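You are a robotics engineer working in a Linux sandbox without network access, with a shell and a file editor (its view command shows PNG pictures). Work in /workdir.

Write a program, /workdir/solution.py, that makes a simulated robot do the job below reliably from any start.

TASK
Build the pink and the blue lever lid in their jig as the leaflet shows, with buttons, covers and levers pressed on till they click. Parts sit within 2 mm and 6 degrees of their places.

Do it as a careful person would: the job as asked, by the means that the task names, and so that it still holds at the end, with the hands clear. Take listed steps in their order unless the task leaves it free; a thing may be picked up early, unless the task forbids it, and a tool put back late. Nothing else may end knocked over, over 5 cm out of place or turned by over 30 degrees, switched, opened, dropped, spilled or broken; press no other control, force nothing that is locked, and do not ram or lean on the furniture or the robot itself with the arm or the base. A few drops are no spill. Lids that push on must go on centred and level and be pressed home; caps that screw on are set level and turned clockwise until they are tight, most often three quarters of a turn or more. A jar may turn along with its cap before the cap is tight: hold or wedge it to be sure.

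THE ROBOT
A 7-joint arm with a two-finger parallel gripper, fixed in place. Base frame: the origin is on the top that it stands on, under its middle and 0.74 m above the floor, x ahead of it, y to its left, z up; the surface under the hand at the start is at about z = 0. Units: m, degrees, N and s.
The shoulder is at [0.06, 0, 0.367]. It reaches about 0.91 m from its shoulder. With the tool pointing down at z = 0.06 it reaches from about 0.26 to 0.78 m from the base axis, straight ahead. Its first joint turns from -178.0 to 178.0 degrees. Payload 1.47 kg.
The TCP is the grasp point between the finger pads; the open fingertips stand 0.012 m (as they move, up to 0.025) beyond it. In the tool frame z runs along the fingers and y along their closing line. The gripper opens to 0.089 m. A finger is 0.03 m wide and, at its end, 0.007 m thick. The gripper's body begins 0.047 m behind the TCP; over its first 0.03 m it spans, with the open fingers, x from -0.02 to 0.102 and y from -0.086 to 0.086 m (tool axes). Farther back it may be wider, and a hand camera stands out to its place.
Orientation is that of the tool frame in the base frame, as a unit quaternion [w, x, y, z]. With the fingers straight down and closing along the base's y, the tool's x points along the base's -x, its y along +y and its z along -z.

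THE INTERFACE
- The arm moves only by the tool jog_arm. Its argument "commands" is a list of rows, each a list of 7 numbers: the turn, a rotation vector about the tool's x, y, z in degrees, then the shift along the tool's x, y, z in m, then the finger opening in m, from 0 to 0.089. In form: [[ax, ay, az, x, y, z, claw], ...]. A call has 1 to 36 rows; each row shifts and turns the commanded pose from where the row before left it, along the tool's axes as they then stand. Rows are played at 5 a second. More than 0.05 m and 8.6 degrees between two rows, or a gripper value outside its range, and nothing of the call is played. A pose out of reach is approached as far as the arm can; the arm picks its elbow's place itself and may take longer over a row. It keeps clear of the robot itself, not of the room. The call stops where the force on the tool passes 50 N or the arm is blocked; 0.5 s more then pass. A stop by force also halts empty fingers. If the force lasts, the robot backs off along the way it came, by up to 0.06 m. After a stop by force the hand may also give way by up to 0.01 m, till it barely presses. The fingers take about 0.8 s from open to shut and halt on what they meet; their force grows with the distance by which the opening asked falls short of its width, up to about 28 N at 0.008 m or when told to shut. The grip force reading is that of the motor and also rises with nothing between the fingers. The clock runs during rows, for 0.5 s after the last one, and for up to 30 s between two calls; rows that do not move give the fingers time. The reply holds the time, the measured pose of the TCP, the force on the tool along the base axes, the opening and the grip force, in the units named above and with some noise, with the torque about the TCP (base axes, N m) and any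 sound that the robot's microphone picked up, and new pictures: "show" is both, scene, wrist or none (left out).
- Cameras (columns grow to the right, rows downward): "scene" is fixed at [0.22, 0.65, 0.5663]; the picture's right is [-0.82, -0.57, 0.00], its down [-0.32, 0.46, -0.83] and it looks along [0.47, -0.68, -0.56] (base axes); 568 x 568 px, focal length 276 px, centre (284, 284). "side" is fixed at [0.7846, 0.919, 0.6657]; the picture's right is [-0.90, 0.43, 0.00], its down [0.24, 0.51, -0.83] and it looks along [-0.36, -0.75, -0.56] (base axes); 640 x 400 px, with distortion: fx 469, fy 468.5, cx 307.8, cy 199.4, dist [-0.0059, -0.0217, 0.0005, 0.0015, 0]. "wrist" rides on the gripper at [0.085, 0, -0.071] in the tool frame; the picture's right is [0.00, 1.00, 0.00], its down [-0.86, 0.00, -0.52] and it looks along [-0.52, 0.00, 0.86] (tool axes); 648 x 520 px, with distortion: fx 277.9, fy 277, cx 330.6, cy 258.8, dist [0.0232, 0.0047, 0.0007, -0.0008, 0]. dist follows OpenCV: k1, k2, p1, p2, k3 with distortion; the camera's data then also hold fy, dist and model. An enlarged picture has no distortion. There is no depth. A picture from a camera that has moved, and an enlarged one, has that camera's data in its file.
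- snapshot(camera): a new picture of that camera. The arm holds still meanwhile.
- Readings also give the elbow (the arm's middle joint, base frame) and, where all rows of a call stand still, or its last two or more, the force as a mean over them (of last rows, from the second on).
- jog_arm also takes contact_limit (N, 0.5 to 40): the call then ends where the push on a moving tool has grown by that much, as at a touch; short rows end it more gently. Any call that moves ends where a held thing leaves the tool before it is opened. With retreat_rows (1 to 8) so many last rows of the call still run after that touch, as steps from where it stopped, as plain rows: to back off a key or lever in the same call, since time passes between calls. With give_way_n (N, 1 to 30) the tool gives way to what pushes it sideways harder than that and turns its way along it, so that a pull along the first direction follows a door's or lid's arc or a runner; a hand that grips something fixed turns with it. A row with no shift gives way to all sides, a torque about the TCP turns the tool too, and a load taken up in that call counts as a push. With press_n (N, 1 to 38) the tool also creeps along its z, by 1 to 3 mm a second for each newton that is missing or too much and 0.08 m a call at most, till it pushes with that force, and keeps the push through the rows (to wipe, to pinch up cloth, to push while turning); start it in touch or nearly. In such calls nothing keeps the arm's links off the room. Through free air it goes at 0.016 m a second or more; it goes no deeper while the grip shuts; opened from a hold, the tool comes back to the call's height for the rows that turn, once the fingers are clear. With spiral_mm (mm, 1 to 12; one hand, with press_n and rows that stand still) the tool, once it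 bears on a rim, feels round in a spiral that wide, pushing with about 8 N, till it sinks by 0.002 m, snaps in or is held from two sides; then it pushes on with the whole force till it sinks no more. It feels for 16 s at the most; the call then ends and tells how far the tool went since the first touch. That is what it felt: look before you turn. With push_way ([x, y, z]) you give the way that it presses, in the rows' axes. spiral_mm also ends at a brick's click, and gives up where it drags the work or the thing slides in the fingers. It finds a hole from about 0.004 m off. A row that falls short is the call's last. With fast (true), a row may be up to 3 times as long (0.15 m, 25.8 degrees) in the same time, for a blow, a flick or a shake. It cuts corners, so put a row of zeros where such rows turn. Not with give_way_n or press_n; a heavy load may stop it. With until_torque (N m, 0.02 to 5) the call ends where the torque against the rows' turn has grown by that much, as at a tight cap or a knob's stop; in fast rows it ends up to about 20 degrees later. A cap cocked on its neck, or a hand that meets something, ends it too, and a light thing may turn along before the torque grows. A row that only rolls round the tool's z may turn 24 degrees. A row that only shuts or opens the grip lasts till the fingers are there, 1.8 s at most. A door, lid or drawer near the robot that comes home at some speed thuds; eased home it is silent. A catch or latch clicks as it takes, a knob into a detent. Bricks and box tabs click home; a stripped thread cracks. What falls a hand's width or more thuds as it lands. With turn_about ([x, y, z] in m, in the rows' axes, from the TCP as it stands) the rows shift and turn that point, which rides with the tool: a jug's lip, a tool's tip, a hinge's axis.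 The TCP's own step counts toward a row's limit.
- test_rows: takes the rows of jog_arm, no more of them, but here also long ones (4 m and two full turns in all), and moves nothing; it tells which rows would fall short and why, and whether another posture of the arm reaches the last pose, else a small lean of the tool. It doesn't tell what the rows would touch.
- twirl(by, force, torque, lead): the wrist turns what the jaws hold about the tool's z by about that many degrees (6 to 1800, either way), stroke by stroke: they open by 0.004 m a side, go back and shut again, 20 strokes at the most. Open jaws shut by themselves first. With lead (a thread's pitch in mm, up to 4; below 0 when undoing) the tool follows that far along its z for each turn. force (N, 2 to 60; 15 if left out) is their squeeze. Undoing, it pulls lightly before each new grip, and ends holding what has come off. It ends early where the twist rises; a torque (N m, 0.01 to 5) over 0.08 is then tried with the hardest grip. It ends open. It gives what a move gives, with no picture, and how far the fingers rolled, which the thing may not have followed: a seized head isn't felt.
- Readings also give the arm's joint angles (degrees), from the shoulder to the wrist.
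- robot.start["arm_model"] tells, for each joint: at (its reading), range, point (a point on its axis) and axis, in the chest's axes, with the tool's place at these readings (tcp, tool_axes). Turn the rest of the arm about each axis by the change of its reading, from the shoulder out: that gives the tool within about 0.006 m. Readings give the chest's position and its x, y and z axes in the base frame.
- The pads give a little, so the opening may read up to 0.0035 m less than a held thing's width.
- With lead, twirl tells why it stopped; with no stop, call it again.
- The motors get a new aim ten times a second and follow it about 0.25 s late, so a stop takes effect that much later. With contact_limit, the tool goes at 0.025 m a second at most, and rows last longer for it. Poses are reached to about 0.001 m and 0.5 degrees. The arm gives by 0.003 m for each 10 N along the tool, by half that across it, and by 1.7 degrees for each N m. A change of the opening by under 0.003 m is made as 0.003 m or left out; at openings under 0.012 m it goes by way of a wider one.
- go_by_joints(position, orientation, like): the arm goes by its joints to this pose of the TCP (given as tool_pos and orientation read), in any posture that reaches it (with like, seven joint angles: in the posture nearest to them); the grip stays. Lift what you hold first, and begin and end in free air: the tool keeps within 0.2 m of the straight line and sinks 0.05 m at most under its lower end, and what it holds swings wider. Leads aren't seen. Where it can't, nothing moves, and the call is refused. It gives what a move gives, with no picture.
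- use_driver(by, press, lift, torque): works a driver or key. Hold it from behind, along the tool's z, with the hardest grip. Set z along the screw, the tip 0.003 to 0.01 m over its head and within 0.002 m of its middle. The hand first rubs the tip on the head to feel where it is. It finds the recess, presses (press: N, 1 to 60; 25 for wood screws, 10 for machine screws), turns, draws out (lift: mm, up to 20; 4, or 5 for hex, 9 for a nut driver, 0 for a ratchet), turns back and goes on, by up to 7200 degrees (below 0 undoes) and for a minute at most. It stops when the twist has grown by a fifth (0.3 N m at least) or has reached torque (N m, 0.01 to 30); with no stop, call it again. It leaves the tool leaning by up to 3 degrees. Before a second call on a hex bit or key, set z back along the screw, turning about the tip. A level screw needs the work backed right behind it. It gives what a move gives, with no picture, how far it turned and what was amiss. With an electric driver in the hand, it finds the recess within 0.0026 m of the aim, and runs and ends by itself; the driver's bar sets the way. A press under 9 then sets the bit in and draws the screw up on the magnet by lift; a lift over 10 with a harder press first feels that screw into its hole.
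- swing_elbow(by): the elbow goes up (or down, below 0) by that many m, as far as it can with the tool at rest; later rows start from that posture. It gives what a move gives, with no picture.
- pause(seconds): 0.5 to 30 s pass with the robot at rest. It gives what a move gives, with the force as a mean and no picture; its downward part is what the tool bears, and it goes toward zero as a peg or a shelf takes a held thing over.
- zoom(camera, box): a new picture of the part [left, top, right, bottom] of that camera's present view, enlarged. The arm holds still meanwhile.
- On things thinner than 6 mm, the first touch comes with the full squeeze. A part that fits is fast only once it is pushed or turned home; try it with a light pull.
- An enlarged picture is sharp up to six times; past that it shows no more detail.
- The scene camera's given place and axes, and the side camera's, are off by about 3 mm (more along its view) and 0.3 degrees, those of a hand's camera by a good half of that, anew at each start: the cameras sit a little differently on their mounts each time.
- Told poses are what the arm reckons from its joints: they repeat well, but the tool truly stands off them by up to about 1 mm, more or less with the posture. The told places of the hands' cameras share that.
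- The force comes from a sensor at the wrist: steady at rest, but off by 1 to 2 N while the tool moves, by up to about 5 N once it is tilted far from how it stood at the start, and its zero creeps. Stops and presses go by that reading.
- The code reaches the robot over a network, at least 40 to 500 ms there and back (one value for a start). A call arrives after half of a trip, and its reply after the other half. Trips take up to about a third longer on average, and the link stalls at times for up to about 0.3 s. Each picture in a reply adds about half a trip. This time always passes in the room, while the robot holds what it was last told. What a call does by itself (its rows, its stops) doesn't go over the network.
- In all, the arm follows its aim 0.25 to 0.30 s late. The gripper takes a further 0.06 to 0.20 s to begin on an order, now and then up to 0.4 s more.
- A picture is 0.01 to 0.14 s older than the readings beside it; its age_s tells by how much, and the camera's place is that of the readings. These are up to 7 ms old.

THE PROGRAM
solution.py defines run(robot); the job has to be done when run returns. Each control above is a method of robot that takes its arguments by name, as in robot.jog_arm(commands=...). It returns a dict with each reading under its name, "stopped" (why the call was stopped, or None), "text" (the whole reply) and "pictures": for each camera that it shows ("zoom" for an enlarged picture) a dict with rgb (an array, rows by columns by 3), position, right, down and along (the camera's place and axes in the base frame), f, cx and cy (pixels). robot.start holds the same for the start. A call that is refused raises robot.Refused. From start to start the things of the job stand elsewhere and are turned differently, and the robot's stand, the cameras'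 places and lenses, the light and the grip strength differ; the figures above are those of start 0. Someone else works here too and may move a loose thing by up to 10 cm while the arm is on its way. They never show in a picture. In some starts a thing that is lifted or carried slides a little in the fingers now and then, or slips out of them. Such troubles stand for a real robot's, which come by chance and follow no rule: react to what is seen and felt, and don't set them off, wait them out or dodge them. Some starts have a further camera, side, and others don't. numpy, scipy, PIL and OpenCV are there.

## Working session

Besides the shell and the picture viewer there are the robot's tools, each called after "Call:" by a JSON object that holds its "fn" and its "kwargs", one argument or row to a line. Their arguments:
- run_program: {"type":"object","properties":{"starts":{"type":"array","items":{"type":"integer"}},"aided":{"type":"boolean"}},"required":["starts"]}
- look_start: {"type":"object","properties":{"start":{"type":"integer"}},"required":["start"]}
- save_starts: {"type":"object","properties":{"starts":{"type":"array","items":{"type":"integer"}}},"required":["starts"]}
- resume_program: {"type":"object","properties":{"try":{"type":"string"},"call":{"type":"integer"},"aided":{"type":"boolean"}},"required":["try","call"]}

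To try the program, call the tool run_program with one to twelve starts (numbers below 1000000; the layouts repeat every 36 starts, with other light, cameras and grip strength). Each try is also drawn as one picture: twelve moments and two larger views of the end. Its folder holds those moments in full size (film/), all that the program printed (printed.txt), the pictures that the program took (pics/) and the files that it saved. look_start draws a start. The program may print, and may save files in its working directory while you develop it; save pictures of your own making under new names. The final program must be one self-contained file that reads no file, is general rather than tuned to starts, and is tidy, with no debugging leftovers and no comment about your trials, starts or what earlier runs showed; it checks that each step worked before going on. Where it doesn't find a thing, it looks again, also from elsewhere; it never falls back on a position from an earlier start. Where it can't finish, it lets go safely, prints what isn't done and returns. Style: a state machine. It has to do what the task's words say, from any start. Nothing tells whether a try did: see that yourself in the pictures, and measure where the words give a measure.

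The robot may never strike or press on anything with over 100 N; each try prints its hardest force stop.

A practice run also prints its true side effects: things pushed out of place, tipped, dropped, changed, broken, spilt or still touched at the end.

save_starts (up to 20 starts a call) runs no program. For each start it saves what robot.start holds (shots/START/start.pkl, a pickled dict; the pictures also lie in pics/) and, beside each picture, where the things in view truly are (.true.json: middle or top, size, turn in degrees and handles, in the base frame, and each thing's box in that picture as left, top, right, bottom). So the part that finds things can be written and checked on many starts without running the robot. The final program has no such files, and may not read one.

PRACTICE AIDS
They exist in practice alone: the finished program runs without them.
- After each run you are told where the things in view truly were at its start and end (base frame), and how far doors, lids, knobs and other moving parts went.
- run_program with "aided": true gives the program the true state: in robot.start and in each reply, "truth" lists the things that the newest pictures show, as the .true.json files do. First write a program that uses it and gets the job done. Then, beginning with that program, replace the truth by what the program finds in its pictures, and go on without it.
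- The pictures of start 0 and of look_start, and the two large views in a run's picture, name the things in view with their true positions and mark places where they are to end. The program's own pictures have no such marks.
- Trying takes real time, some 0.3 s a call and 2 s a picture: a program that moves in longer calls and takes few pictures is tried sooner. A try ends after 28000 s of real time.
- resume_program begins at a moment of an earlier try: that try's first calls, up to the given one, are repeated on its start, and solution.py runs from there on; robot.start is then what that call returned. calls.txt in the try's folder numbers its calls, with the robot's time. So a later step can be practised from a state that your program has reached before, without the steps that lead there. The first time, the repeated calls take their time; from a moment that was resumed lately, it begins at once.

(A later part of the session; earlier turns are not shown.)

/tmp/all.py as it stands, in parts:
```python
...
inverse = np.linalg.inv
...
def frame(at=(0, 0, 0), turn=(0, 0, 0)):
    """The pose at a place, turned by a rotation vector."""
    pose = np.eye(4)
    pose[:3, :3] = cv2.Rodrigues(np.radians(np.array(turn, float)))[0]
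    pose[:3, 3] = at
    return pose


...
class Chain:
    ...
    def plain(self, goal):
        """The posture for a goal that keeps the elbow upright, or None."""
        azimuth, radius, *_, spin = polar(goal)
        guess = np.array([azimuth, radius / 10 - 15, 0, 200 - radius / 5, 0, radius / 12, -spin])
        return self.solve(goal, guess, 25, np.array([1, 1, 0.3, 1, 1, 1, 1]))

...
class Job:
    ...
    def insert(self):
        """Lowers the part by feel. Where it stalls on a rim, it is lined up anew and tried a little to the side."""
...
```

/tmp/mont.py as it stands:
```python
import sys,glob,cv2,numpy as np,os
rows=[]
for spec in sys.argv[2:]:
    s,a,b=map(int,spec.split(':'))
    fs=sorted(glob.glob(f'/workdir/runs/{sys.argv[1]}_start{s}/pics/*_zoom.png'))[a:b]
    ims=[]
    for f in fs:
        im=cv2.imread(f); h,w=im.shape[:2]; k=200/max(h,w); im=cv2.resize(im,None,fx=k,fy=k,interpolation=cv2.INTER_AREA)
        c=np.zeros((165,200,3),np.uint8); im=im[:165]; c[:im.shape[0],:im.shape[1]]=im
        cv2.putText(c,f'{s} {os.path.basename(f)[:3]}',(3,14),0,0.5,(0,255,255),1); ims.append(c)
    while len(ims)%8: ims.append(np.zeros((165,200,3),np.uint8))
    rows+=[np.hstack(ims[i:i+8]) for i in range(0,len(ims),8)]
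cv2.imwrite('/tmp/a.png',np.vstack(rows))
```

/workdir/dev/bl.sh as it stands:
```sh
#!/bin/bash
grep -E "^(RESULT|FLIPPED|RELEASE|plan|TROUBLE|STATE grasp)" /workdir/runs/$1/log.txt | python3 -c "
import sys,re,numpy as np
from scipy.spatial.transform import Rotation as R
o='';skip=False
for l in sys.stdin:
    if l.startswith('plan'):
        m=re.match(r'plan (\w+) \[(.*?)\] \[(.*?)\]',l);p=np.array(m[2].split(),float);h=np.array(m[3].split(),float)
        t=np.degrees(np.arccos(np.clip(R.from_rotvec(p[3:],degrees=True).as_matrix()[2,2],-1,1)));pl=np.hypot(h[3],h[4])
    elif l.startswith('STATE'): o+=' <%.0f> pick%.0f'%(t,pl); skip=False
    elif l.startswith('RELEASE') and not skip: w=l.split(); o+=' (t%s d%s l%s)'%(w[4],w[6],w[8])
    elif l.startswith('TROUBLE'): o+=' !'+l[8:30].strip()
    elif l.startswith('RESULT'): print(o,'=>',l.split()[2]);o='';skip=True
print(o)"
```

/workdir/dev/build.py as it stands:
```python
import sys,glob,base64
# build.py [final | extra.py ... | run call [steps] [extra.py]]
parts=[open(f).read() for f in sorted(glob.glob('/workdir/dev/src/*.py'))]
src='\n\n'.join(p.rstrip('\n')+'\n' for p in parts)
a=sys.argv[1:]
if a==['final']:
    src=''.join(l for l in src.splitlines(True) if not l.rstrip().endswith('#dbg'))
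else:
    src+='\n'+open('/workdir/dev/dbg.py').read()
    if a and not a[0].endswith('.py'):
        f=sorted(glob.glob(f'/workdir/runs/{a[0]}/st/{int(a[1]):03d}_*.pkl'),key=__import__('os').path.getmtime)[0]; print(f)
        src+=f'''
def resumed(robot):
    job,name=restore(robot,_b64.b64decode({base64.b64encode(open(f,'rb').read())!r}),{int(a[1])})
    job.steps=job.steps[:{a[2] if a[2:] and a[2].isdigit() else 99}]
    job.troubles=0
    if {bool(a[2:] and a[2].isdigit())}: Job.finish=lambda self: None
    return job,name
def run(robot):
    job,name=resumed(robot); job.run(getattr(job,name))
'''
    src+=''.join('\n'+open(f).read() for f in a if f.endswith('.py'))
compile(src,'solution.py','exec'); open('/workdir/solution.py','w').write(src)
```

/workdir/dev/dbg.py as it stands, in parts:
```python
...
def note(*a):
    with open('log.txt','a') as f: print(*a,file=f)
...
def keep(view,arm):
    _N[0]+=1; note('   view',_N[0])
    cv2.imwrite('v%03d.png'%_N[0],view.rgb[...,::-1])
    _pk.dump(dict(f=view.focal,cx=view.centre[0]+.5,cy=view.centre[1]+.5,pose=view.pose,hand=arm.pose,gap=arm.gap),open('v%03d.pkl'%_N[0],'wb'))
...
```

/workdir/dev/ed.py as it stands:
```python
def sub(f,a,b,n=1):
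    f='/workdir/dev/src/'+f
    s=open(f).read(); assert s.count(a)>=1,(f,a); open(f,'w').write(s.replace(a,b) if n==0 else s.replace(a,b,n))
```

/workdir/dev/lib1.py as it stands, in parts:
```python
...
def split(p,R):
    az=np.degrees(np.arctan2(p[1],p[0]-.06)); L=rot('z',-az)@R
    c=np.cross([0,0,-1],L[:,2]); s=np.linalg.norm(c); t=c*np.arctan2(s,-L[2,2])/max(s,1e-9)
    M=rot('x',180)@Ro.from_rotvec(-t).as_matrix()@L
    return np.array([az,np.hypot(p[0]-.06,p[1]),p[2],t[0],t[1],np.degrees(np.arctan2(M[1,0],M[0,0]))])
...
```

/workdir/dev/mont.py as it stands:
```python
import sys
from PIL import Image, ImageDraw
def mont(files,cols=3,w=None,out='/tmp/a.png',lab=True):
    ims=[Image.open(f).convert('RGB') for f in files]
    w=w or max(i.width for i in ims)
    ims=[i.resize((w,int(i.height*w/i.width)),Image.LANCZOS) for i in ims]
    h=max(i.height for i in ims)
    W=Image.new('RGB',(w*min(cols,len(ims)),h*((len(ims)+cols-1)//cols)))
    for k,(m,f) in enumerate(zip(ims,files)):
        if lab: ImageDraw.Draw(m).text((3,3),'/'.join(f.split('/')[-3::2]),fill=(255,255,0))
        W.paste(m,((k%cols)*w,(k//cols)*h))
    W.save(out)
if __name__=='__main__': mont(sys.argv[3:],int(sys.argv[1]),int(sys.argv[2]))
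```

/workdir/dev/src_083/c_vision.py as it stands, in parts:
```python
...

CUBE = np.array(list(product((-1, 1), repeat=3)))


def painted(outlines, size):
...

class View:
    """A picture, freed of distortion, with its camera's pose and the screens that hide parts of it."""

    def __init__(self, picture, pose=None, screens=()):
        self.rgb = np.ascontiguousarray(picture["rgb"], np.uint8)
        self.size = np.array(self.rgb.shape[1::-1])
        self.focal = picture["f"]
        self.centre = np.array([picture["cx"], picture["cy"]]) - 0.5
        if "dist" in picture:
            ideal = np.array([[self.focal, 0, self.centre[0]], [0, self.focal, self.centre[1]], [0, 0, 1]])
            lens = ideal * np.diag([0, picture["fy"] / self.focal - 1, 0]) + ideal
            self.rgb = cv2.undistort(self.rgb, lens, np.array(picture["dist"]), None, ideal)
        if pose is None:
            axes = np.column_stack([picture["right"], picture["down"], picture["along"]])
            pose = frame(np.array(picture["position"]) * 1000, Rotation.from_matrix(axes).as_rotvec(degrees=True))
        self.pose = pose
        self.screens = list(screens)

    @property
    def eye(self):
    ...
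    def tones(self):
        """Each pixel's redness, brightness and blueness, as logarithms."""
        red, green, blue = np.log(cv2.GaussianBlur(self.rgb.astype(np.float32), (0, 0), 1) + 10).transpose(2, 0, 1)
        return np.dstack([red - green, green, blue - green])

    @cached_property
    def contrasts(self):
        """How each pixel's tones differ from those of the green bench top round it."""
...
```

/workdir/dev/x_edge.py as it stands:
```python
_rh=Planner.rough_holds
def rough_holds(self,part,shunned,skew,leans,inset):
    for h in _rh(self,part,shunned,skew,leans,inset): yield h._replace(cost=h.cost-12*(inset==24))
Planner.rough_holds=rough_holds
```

```bash
cd /workdir/dev; ./bl.sh 089_start149 | cut -c1-260; python3 build.py 083_start146 327 x_btn.py x_edge.py
```

```text
 <0> pick14 => 0
 <90> pick5 (t30 d0.0 l55) <0> pick0 => 1
 <90> pick5 (t30 d-0.1 l55) <0> pick0 => 1
 <90> pick5 (t30 d-0.7 l55) <0> pick0 => 1
 <90> pick56 (t16 d1.0 l-18) <0> pick0 => 1
 <90> pick56 (t16 d1.1 l-18) <0> pick0 => 1
 <90> pick5 (t30 d-0.1 l55) <0> pick0 => 1
 <90> pick56 (t16 d1.1 l-18) <0> pick0 => 1
 <90> pick56 (t16 d0.8 l-18) <0> pick0 => 1
 <90> pick56 (t15 d1.7 l-19) <0> pick0 => 1
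 <90> pick56 !the fingers met someth <90> pick5 (t30 d0.1 l55) <0> pick0 => 1
 <90> pick56 (t16 d0.7 l-18) <0> pick0 => 1
 <90> pick56 (t16 d1.1 l-18) <0> pick0 => 1
 <90> pick5 (t30 d0.3 l55) <0> pick0 => 1
 <90> pick56 (t16 d0.7 l-18) <0> pick0 => 1

/workdir/runs/083_start146/st/327_next_step.pkl
```

Call:
{"fn": "resume_program", "kwargs": {
  "try": "083_start146",
  "call": 326
}}

```text
start 146: the program ran to its end; ended at 1656 s after 807 calls; force stops 0; side effects: lev button pink is still touched; picture: runs/090_start146/film.png
truly, at the start (base frame, m): lid valve middle [0.69, 0.204, 0.023], turned 62.0 degrees; valve seal middle [0.377, 0.192, 0.006], turned -124.0 degrees; lid stopper middle [0.597, 0.29, 0.012], turned -170.0 degrees; valve spring middle [0.567, -0.03, 0.008], turned -35.0 degrees; lid valve middle [0.441, -0.087, 0.023], turned 110.0 degrees; valve seal middle [0.506, -0.038, 0.006], turned -163.0 degrees; lid stopper middle [0.388, -0.184, 0.012], turned 161.0 degrees; valve spring middle [0.363, -0.115, 0.008], turned 15.0 degrees; valve button middle [0.609, 0.073, 0.006], turned -57.0 degrees; lid cover middle [0.756, 0.005, 0.014], turned -109.0 degrees; lid lever middle [0.472, 0.129, 0.005], turned 69.0 degrees; valve button middle [0.295, -0.383, 0.006], turned -139.0 degrees; lid cover middle [0.306, -0.267, 0.014], turned 143.0 degrees; lid lever middle [0.261, -0.318, 0.018], turned -45.0 degrees; leaflet middle [0.593, -0.225, 0.133], turned -135.0 degrees
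truly, at the end (base frame, m): 
button of the pink lid: it is no longer where it was
```

```bash
cd /workdir/dev; ./bl.sh 090_start146 | cut -c1-260
```

```text
 <0> pick0 => 0
 <90> pick5 (t90 d0.1 l5) <90> pick5 (t30 d0.2 l55) <0> pick0 => 2
 <0> pick0 => 0
 <90> pick5 (t30 d0.2 l55) <0> pick0 => 1
 <180> pick56 (t106 d3.8 l-18) <90> pick5 (t30 d-0.3 l55) <0> pick0 => 2
 <90> pick5 (t30 d-0.0 l55) <0> pick0 => 1
 !it is no longer where <180> pick56 (t106 d3.8 l-18) <90> pick5 (t30 d0.1 l55) <0> pick0 => 2
 <0> pick0 => 0
 <90> pick5 (t30 d-1.3 l55) <0> pick0 => 1
 <90> pick5 (t30 d-0.1 l55) <0> pick0 => 1
 <180> pick56 (t106 d4.0 l-18) <90> pick5 (t30 d-0.0 l55) <0> pick0 => 2
 <180> pick56 (t106 d4.8 l-18) <90> pick5 (t30 d0.2 l55) <0> pick0 => 2
 <180> pick56 (t106 d4.8 l-18) <90> pick5 (t30 d0.1 l55) <0> pick0 => 2
 <90> pick5 (t30 d0.3 l55) <0> pick0 => 1
 <90> pick5 (t30 d0.2 l55) <0> pick0 => 1
```

```bash
cd /workdir; python3 /tmp/mont.py 085 167:-30:-6 175:-46:-6
```

```text
(no output)
```

View /tmp/a.png

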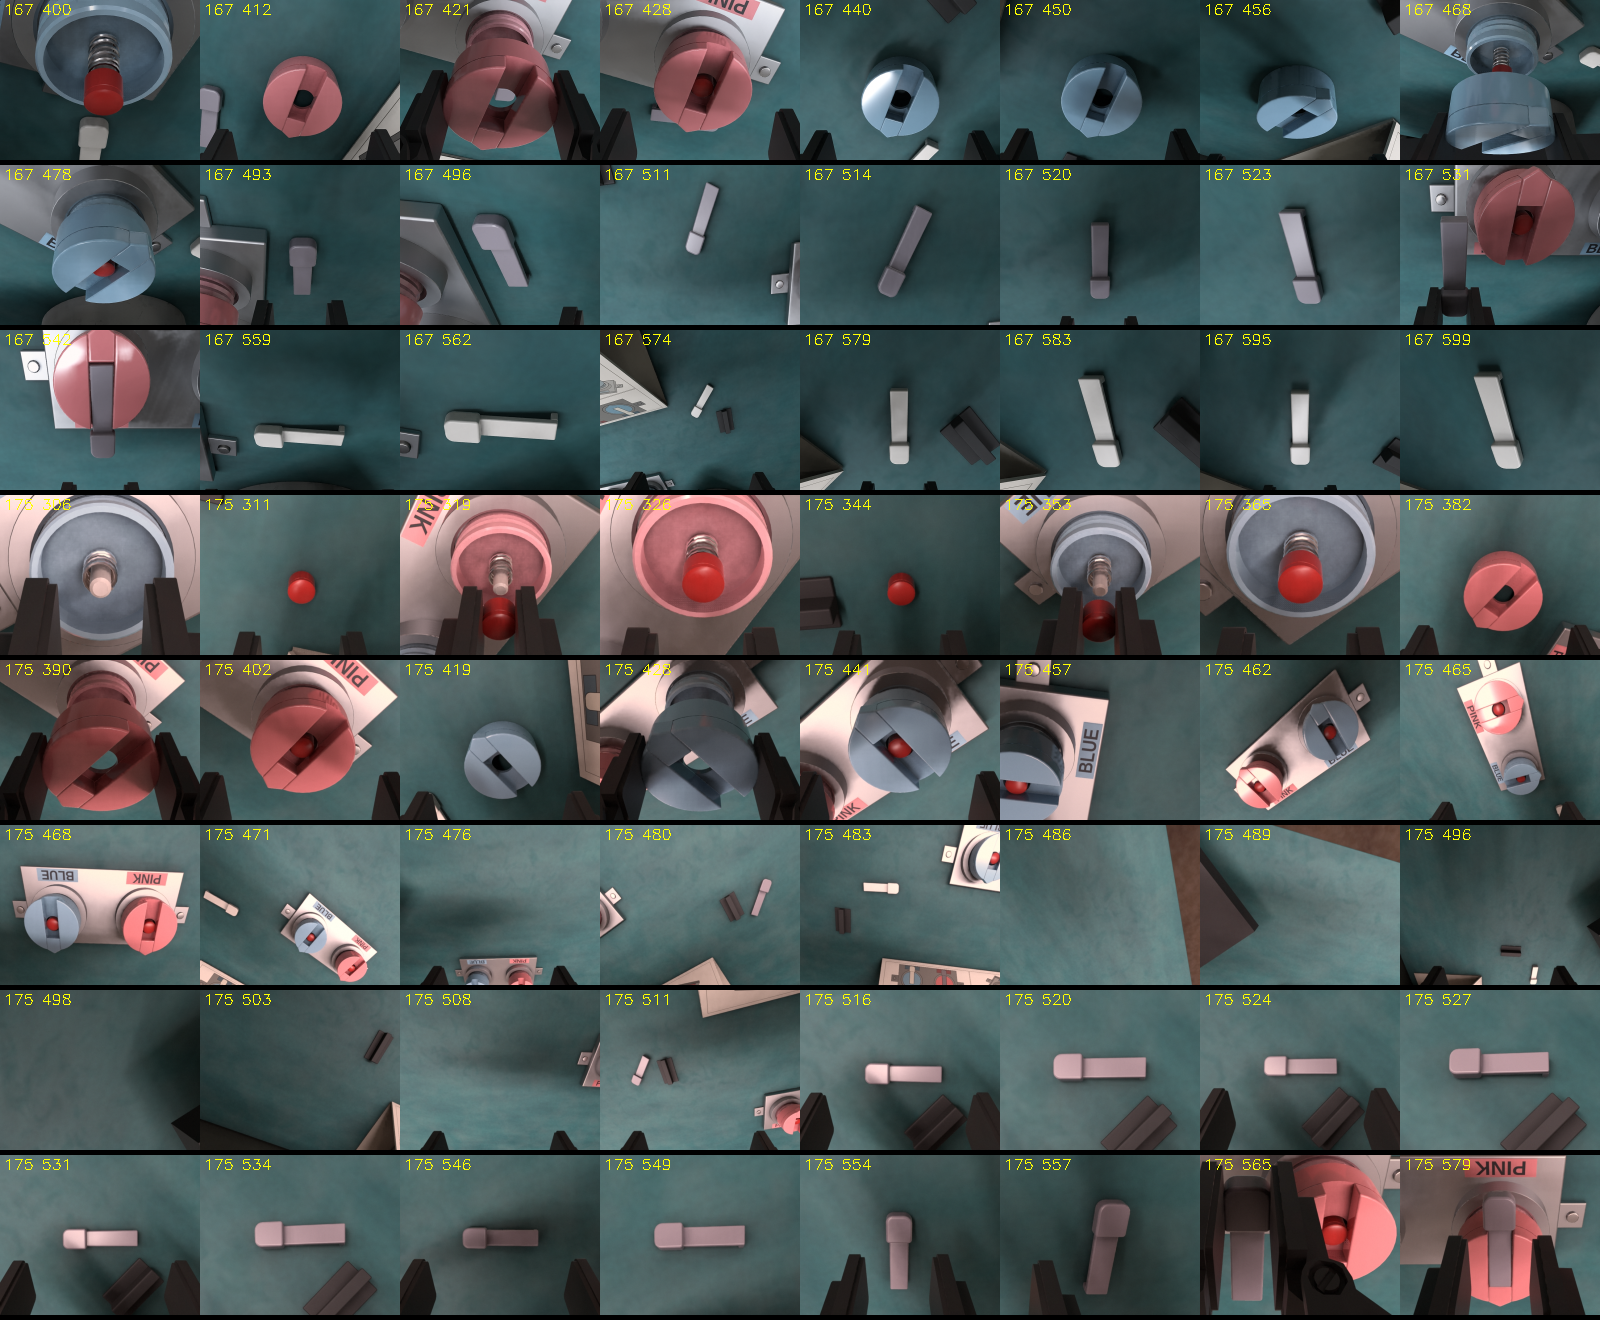

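```bash
cd /workdir/dev; cat > t80.py <<'EOF'
import cv2,numpy as np,glob
def tones(f):
    rgb=cv2.imread(f)[...,::-1]; r,g,b=np.log(cv2.GaussianBlur(rgb.astype(np.float32),(0,0),1)+10).transpose(2,0,1); return r-g,g,b-g
for n in (480,511,516,520,534,546,554,483):
    red,g,blue=tones(f'/workdir/runs/085_start175/pics/{n}_zoom.png')
    m=cv2.erode(np.uint8((red>0.0)&(g>np.median(g)+0.05)),np.ones((5,5)))
    k,lab,st,c=cv2.connectedComponentsWithStats(m)
    print(n,'bench %.2f %.2f'%(np.median(red),np.median(blue)),[(tuple(int(v) for v in c[i]),int(st[i,4]),*np.percentile(red[lab==i],(10,50,90)).round(2).tolist(),round(float(np.median(blue[lab==i])),2)) for i in range(1,k) if 150<st[i,4]<30000][:4])
EOF
python3 t80.py | sed 's/0000[0-9]*//g; s/9999[0-9]*//g' | cut -c1-260; grep -n '"pale"\|"black"\|"grey"\|"wire"\|plain' src/*.py | cut -c1-170; sed -n '/^def sightings/,/^def [a-z_]*(.*):$/p' src/e_finding.py | head -5; grep -n "^def \|^class " src/e_finding.py src/g_scouting.py
```

```text
480 bench -0.22 -0.00 [((537, 196), 854, 0.18, 0.18, 0.19, 0.03), ((41, 229), 1112, 0.06, 0.09, 0.14, -0.03), ((35, 290), 2273, 0.13, 0.15, 0.15, -0.01), ((513, 254), 1184, 0.18, 0.19, 0.19, 0.03)]
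511 bench -0.20 -0.00 [((438, 28), 14715, 0.17, 0.17, 0.18, -0.08), ((136, 247), 1118, 0.17, 0.17, 0.17, 0.01), ((116, 292), 523, 0.17, 0.18, 0.18, 0.02), ((563, 386), 3241, 0.14, 0.15, 0.18, -0.01)]
516 bench -0.20 -0.00 [((248, 270), 4099, 0.14, 0.17, 0.18, 0.0), ((374, 271), 7448, 0.16, 0.17, 0.18, 0.02)]
520 bench -0.21 -0.00 [((219, 246), 6558, 0.18, 0.18, 0.18, 0.03), ((373, 250), 11225, 0.18, 0.18, 0.19, 0.03)]
534 bench -0.22 -0.00 [((222, 255), 6216, 0.17, 0.18, 0.18, 0.03), ((372, 255), 10711, 0.18, 0.18, 0.19, 0.03)]
546 bench -0.20 -0.01 [((236, 266), 3376, 0.19, 0.19, 0.2, 0.03)]
554 bench -0.23 -0.01 [((318, 307), 14013, 0.18, 0.19, 0.19, 0.03)]
483 bench -0.22 -0.00 [((573, 99), 16391, 0.01, 0.03, 0.14, -0.06), ((482, 94), 1736, 0.01, 0.02, 0.09, -0.07), ((265, 202), 2919, 0.06, 0.09, 0.12, -0.06), ((458, 482), 12771, 0.16, 0.17, 0.17, -0.07)]
src/b_things.py:62:    Kind("valve", VALVE, ("pale",), ((0, 0, 0), (0, 108, 0))),
src/b_things.py:65:    Kind("spring", SPRING, ("wire",), ((0, 0, 0), (0, 90, 0))),
src/b_things.py:68:    Kind("lever", LEVER, ("pale",), ((0, -5, 0), (90, 0, 0), (-90, 0, 0), (179.7, 0, -10)), False),
src/b_things.py:69:    Kind("rest", REST, ("black",), is_round=False))}
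src/b_things.py:70:JIG_KIND = Kind("jig", JIG, ("grey",), is_round=False)
src/c_vision.py:118:        plain = (red > -0.13) & (red < 0.18) & (abs(blue) < 0.18)
src/c_vision.py:119:        glare = 0.7 * (plain & (bright > 0.5))
src/c_vision.py:122:        return {"pale": plain * np.clip(1 + 2 * bright, 0, 1), "black": plain * np.clip(-8 * bright, 0, 1),
src/c_vision.py:123:                "grey": 1.0 * (red < 0.18), "wire": (red < 0.18) * np.clip(8 * glints - 0.6, 0, 1),
src/d_arm.py:111:    def plain(self, goal):
src/e_finding.py:152:def explain(patch, kinds, screens):
src/e_finding.py:197:        thing = explain(patch, kinds, [*screens, *things])
src/e_finding.py:228:    """How a part lies: as it seemed to, like one of its rivals or end for end, whichever explains most edges."""
src/e_finding.py:261:    explained = np.uint8(view.silhouette([*view.screens, Thing("", LABELS_AND_SCREWS, jig.pose)], 1))
src/e_finding.py:266:        cv2.polylines(explained, np.int32(dashes), False, 1, round(3.5 * scale))
src/e_finding.py:268:    return np.clip(sharp - 0.7, 0, 1) * (1 - explained) * cv2.dilate(np.float32(view.colours[colour]), disc(scale))
src/f_moving.py:60:        postures = (self.arm.chain.plain(pose) if stretch(pose) > 190 else None for pose in poses)
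src/f_moving.py:91:            posture = chain.plain(last) if up else None
src/f_moving.py:137:        self.plain = View(robot.start["pictures"]["wrist"])
src/f_moving.py:138:        self.mount = inverse(arm.pose) @ self.plain.pose
src/f_moving.py:141:        """The plain view's geometry with the hand in this pose."""
src/f_moving.py:142:        self.plain.pose = pose @ self.mount
src/f_moving.py:143:        return self.plain
src/f_moving.py:156:        plain = self.preview(self.arm.pose)
src/f_moving.py:157:        pixels = plain.project(points.reshape(-1, 3))
src/f_moving.py:158:        size = plain.size * np.clip((np.ptp(pixels, axis=0) / plain.size).max(), 1 / 6, 0.98)
src/f_moving.py:159:        corner = np.clip((pixels.min(0) + pixels.max(0) - size) / 2, 1, plain.size - size - 1)
def sightings(view, kinds, screens, clear):
    """The things of these kinds that lie in the clear pixels, and the places of doubtful spots."""
    scale = view.bench_scale
    left = cv2.morphologyEx(np.uint8((view.covered > 0.5) & clear), cv2.MORPH_CLOSE, disc(scale))
    radii = [kind.shape.radius for kind in kinds]
src/e_finding.py:3:def find_leaflet(views):
src/e_finding.py:28:def lying(shape, turn, heading, place):
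src/e_finding.py:34:def end_for_end(shape, pose):
src/e_finding.py:41:class Patch:
src/e_finding.py:110:def support_of(shape, pose, view, screens, blur, zone=None):
src/e_finding.py:123:def pointed(cover, view):
src/e_finding.py:129:def coil_fits(view, place, bench):
src/e_finding.py:152:def explain(patch, kinds, screens):
src/e_finding.py:175:def bench_pixels(view, screens, bench):
src/e_finding.py:184:def sightings(view, kinds, screens, clear):
src/e_finding.py:209:def fit_held(part, view, hand, pivot):
src/e_finding.py:222:def merit_of(found, chance=0.3):
src/e_finding.py:227:def fit_lie(part, views, screens):
src/e_finding.py:236:def fit_spring(spring, views, screens, bench):
src/e_finding.py:243:def fit_lever(lever, views, screens):
src/e_finding.py:258:def stray_edges(view, jig, known, colour):
src/e_finding.py:271:def stray_places(kind, colour, views, jig, known):
src/e_finding.py:284:def find_perched(kind, colour, views, jig, known, guesses):
src/e_finding.py:307:def label_contrast(jig, views):
src/e_finding.py:315:def tint_of(view, thing):
src/g_scouting.py:7:class Scout:
```

```bash
cd /workdir/dev; cat > t81.py <<'EOF'
import cv2,numpy as np,glob,pickle,re
from multiprocessing import Pool
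def tones(f):
    rgb=cv2.imread(f)[::3,::3,::-1]; r,g,b=np.log(cv2.GaussianBlur(rgb.astype(np.float32),(0,0),1)+10).transpose(2,0,1); return r-g,g,b-g
def bench(f):
    red,g,blue=tones(f); m=(red<-0.1)&(red+blue<-0.05)&(g>3.6)
    return (np.median(red[m]),np.median(blue[m]),np.median(g[m]),m.mean()) if m.sum()>200 else (np.nan,)*3+(0,)
def one(d):
    fs=sorted(glob.glob(d+'/pics/*_zoom.png'))
    if len(fs)<50: return None
    return int(d.split('start')[1]),np.array([bench(f) for f in fs]),np.array(bench(d+'/pics/000_wrist.png')),d
ds={}
for d in sorted(glob.glob('/workdir/runs/*_start*')):
    if len(glob.glob(d+'/pics/*_zoom.png'))>=50 and glob.glob(d+'/pics/000_wrist.png'): ds[d.split('start')[1]]=d
with Pool(2) as p: res=[r for r in p.map(one,list(ds.values())) if r]
pickle.dump(res,open('cast.pkl','wb'))
A=np.array([np.nanmedian(r[1],0) for r in res]); S=np.array([r[2] for r in res]); F=np.array([np.nanmedian(r[1][:3],0) for r in res])
np.set_printoptions(precision=2,suppress=True,linewidth=200)
print(len(res)); 
for k,n in enumerate(('red','blue','green')): print(n,np.percentile(A[:,k],(0,1,5,25,50,75,95,99,100)))
print('within-start sd',np.mean([np.nanstd(r[1],0) for r in res],0))
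print('start pic - all',np.nanmean(S-A,0),np.nanstd(S-A,0),np.nanmax(abs(S-A),0),'share min',np.sort(S[:,3])[:6])
print('first 3 - all',np.nanmean(F-A,0),np.nanstd(F-A,0),np.nanmax(abs(F-A),0))
print('corr',np.corrcoef(A[:,:3].T))
for i in [*np.argsort(A[:,0])[:4],*np.argsort(A[:,0])[-6:],*np.argsort(A[:,1])[:3],*np.argsort(A[:,1])[-3:]]: print(res[i][3][14:],A[i],S[i])
EOF
python3 t81.py 2>&1 | grep -v Warn
```

```text
165
red [-0.49 -0.44 -0.41 -0.37 -0.35 -0.33 -0.31 -0.26 -0.21]
blue [-0.08 -0.06 -0.04 -0.01  0.01  0.04  0.08  0.11  0.15]
green [4.41 4.44 4.52 4.6  4.67 4.73 4.81 4.92 4.95]
within-start sd [0.04 0.01 0.15 0.28]
start pic - all [ 0.01  0.    0.13 -0.26] [0.02 0.   0.12 0.1 ] [0.15 0.01 0.38 0.56] share min [0.26 0.26 0.28 0.28 0.3  0.3 ]
first 3 - all [ 0.01  0.    0.04 -0.02] [0.01 0.   0.07 0.06] [0.04 0.   0.2  0.17]
corr [[ 1.   -0.68  0.08]
 [-0.68  1.   -0.08]
 [ 0.08 -0.08  1.  ]]
064_start109 [-0.49  0.13  4.72  0.78] [-0.52  0.12  4.94  0.5 ]
060_start86 [-0.44  0.15  4.57  0.68] [-0.46  0.16  4.62  0.58]
084_start155 [-0.44  0.1   4.58  0.69] [-0.42  0.1   4.72  0.57]
084_start158 [-0.43  0.04  4.6   0.71] [-0.37  0.04  4.42  0.62]
058_start81 [-0.3   0.    4.66  0.71] [-0.31  0.    4.77  0.43]
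036_start39 [-0.29 -0.02  4.56  0.77] [-0.32 -0.02  4.89  0.49]
084_start164 [-0.28 -0.01  4.71  0.7 ] [-0.28 -0.01  4.91  0.36]
064_start112 [-0.27 -0.08  4.8   0.71] [-0.27 -0.08  4.97  0.48]
085_start175 [-0.24 -0.    4.62  0.77] [-0.23 -0.    4.79  0.39]
063_start100 [-0.21 -0.06  4.62  0.7 ] [-0.26 -0.05  4.74  0.42]
064_start112 [-0.27 -0.08  4.8   0.71] [-0.27 -0.08  4.97  0.48]
064_start111 [-0.32 -0.07  4.55  0.72] [-0.31 -0.07  4.73  0.54]
077_start131 [-0.32 -0.06  4.6   0.76] [-0.33 -0.05  4.88  0.42]
084_start155 [-0.44  0.1   4.58  0.69] [-0.42  0.1   4.72  0.57]
064_start109 [-0.49  0.13  4.72  0.78] [-0.52  0.12  4.94  0.5 ]
060_start86 [-0.44  0.15  4.57  0.68] [-0.46  0.16  4.62  0.58]
```

```bash
cd /workdir/dev; sed -n '/^class Eye/,$p' src/f_moving.py; sed -n '/^def tint_of/,$p' src/e_finding.py; grep -n "tones\|View(" src/*.py smoke.py | cut -c1-150
```

```text
class Eye:
    """The hand's camera."""

    def __init__(self, robot, arm):
        self.robot, self.arm = robot, arm
        self.plain = View(robot.start["pictures"]["wrist"])
        self.mount = inverse(arm.pose) @ self.plain.pose

    def preview(self, pose):
        """The plain view's geometry with the hand in this pose."""
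        self.plain.pose = pose @ self.mount
        return self.plain

    def take(self, window):
        """An enlarged picture of the window, taken at rest."""
        self.arm.rest()
        picture = self.robot.zoom(camera="wrist", box=[int(side) for side in window])["pictures"]["zoom"]
        hand = Thing("hand", hand_shape(round(self.arm.gap)), self.arm.pose)
        view = View(picture, self.arm.pose @ self.mount, [hand])
        keep(view, self.arm)  #dbg
        return view

    def look(self, points):
        """A picture that just holds the points."""
        plain = self.preview(self.arm.pose)
        pixels = plain.project(points.reshape(-1, 3))
        size = plain.size * np.clip((np.ptp(pixels, axis=0) / plain.size).max(), 1 / 6, 0.98)
        corner = np.clip((pixels.min(0) + pixels.max(0) - size) / 2, 1, plain.size - size - 1)
        return self.take([*corner, *(corner + size)])

    def look_round(self, place, radius):
        return self.look(place + radius * compass(np.arange(0, 360, 30)))
def tint_of(view, thing):
    """How bright and creamy a pale thing looks against the bench."""
    _, bright, blue = np.median(view.contrasts[view.silhouette([thing])], 0)
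    return bright - 10 * blue
src/c_vision.py:78:    def tones(self):
src/c_vision.py:85:        """How each pixel's tones differ from those of the green bench top round it."""
src/c_vision.py:86:        red, _, blue = self.tones.transpose(2, 0, 1)
src/c_vision.py:90:        sums = cv2.resize(np.dstack([self.tones, np.ones_like(red)]) * top[..., None], None, fx=0.125, fy=0.125,
src/c_vision.py:94:        return self.tones - cv2.resize(sums[..., :3] / (sums[..., 3:] + 1e-12), tuple(self.size))
src/c_vision.py:111:        return View(picture, self.pose, self.screens)
src/c_vision.py:116:        red, _, blue = self.tones.transpose(2, 0, 1)
src/e_finding.py:310:    pink, blue = (np.median([cv2.remap(view.tones[..., 0], np.float32([view.project(line)]), None, cv2.INTER_LINEAR)
src/f_moving.py:137:        self.plain = View(robot.start["pictures"]["wrist"])
src/f_moving.py:150:        view = View(picture, self.arm.pose @ self.mount, [hand])
src/i_job.py:132:        found = find_leaflet([View(picture) for picture in self.pictures])
```

```bash
cd /workdir/dev; python3 - <<'EOF'
from ed import sub
sub('c_vision.py', '''CUBE = np.array(list(product((-1, 1), repeat=3)))
''', '''CUBE = np.array(list(product((-1, 1), repeat=3)))
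BENCH_TONES = np.array([-0.35, 0, 0.01])  # the bench top's redness and blueness in a picture without a colour cast
''')
sub('c_vision.py', '''class View:
''', '''def tones_of(rgb):
    """Each pixel's redness, brightness and blueness, as logarithms."""
    red, green, blue = np.log(cv2.GaussianBlur(np.float32(rgb), (0, 0), 1) + 10).transpose(2, 0, 1)
    return np.dstack([red - green, green, blue - green])


class View:
''')
sub('c_vision.py', '''        self.screens = list(screens)
''', '''        self.screens = list(screens)
        self.cast = np.zeros(3)
''')
sub('c_vision.py', '''        """Each pixel's redness, brightness and blueness, as logarithms."""
        red, green, blue = np.log(cv2.GaussianBlur(self.rgb.astype(np.float32), (0, 0), 1) + 10).transpose(2, 0, 1)
        return np.dstack([red - green, green, blue - green])
''', '''        return tones_of(self.rgb)

    def bench_casts(self):
        """The colour cast that the bench top shows, in a list that is empty if too little of it is in view."""
        red, bright, blue = self.tones.transpose(2, 0, 1)
        top = (red < -0.1) & (red + blue < -0.05) & (bright > 3.6)
        return [(np.median(self.tones[top], 0) - BENCH_TONES) * (1, 0, 1)] if top.mean() > 0.25 else []

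    @cached_property
    def hues(self):
        """The pixels' redness and blueness, freed of the colour cast. Glare stays white."""
        balanced = np.minimum(self.rgb * np.exp(self.cast.max() - self.cast), 255)
        return tones_of(balanced).transpose(2, 0, 1)[::2]
''')
sub('c_vision.py', '''        red, _, blue = self.tones.transpose(2, 0, 1)
        green = (red < -0.22)''', '''        red, blue = self.hues
        green = (red < -0.22)''')
sub('c_vision.py', '''        red, _, blue = self.tones.transpose(2, 0, 1)
        bright = self.contrasts[..., 1]''', '''        red, blue = self.hues
        bright = self.contrasts[..., 1]''')
sub('f_moving.py', '''        self.mount = inverse(arm.pose) @ self.plain.pose
''', '''        self.mount = inverse(arm.pose) @ self.plain.pose
        self.casts = [np.zeros(3), *self.plain.bench_casts()]
''')
sub('f_moving.py', '''        keep(view, self.arm)  #dbg
''', '''        self.casts += view.bench_casts()
        view.cast = np.median(self.casts, 0)
        keep(view, self.arm)  #dbg
        note('   cast', (100 * view.cast).round())  #dbg
''')
EOF
awk 'length>120 && !/#dbg/' src/*.py; python3 build.py; python3 smoke.py | wc -l
cat > t82.py <<'EOF'
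import sys,glob,json,cv2,numpy as np,time
sys.path.insert(0,'/workdir'); import solution as S
rows=[]
for d,ns in (('085_start175',(480,520,546,483)),('063_start100',None),('064_start109',None),('060_start86',None)):
    fs=sorted(glob.glob(f'/workdir/runs/{d}/pics/*_zoom.png')); mk=lambda f:S.View(dict(rgb=cv2.imread(f)[...,::-1],f=300,cx=324,cy=260),S.frame((0,0,250),(180,0,0)))
    casts=[np.zeros(3)]; hist=[]
    for f in fs: casts+=mk(f).bench_casts(); hist.append(np.median(casts,0))
    print(d,len(casts),len(fs),[np.round(hist[i],2)[::2].tolist() for i in (1,5,12,-1)])
    pick=[f for f in fs if int(f.split('/')[-1][:3]) in ns] if ns else [fs[5],fs[6],fs[8],fs[-4]]
    row=[]
    for f in pick[:3]:
        for c in (np.zeros(3),hist[-1]):
            v=mk(f); v.cast=c; col=v.colours
            im=np.uint8(v.rgb[...,::-1]*0.55); im[...,1]+=np.uint8(110*col['pale']); im[...,2]+=np.uint8(110*(col['pink']>0.9)); im[...,0]+=np.uint8(110*(col['blue']>0.9))
            row.append(cv2.resize(im,(250,200),interpolation=cv2.INTER_AREA))
    rows.append(np.hstack(row))
cv2.imwrite('/tmp/a.png',np.vstack(rows))
EOF
python3 t82.py
```

```text
40
085_start175 77 95 [[0.14, -0.01], [0.14, -0.01], [0.11, -0.01], [0.12, -0.01]]
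063_start100 53 68 [[0.11, -0.06], [0.12, -0.06], [0.12, -0.06], [0.13, -0.07]]
064_start109 63 69 [[-0.14, 0.12], [-0.14, 0.12], [-0.14, 0.12], [-0.14, 0.12]]
060_start86 51 65 [[-0.1, 0.15], [-0.1, 0.14], [-0.1, 0.14], [-0.1, 0.14]]
```

View /tmp/a.png

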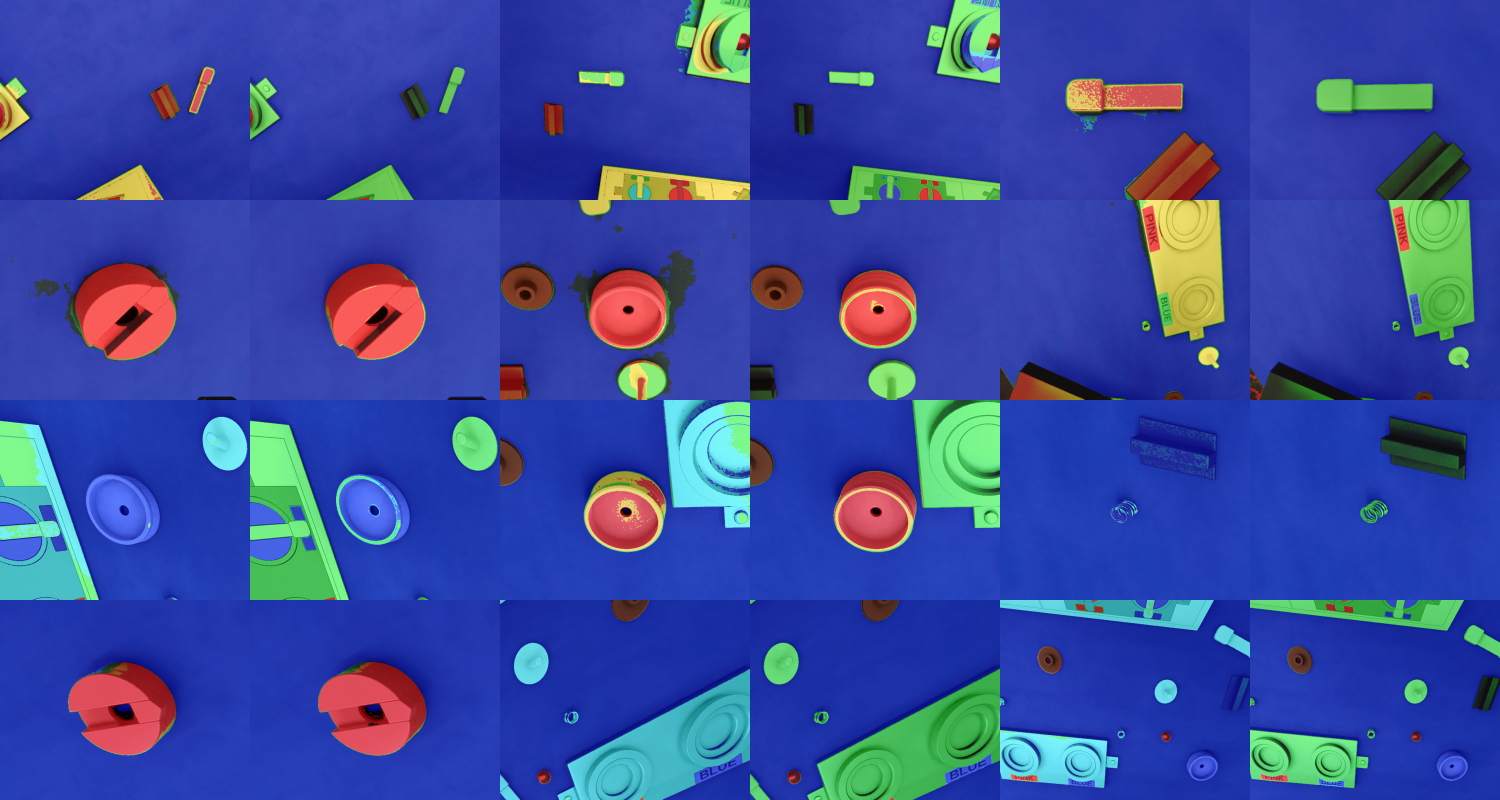

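```bash
cd /workdir/dev; python3 - <<'EOF'
from ed import sub
sub('c_vision.py', '''        balanced = np.minimum(self.rgb * np.exp(self.cast.max() - self.cast), 255)
        return tones_of(balanced).transpose(2, 0, 1)[::2]
''', '''        balanced = self.rgb * np.exp(self.cast.max() - self.cast)
        glare = self.rgb.max(-1) > 250
        balanced[glare] = np.minimum(balanced[glare], 255)
        return tones_of(balanced).transpose(2, 0, 1)[::2]
''')
EOF
python3 build.py; python3 smoke.py | wc -l; python3 t82.py | head -1
```

```text
40
085_start175 77 95 [[0.14, -0.01], [0.14, -0.01], [0.11, -0.01], [0.12, -0.01]]
```

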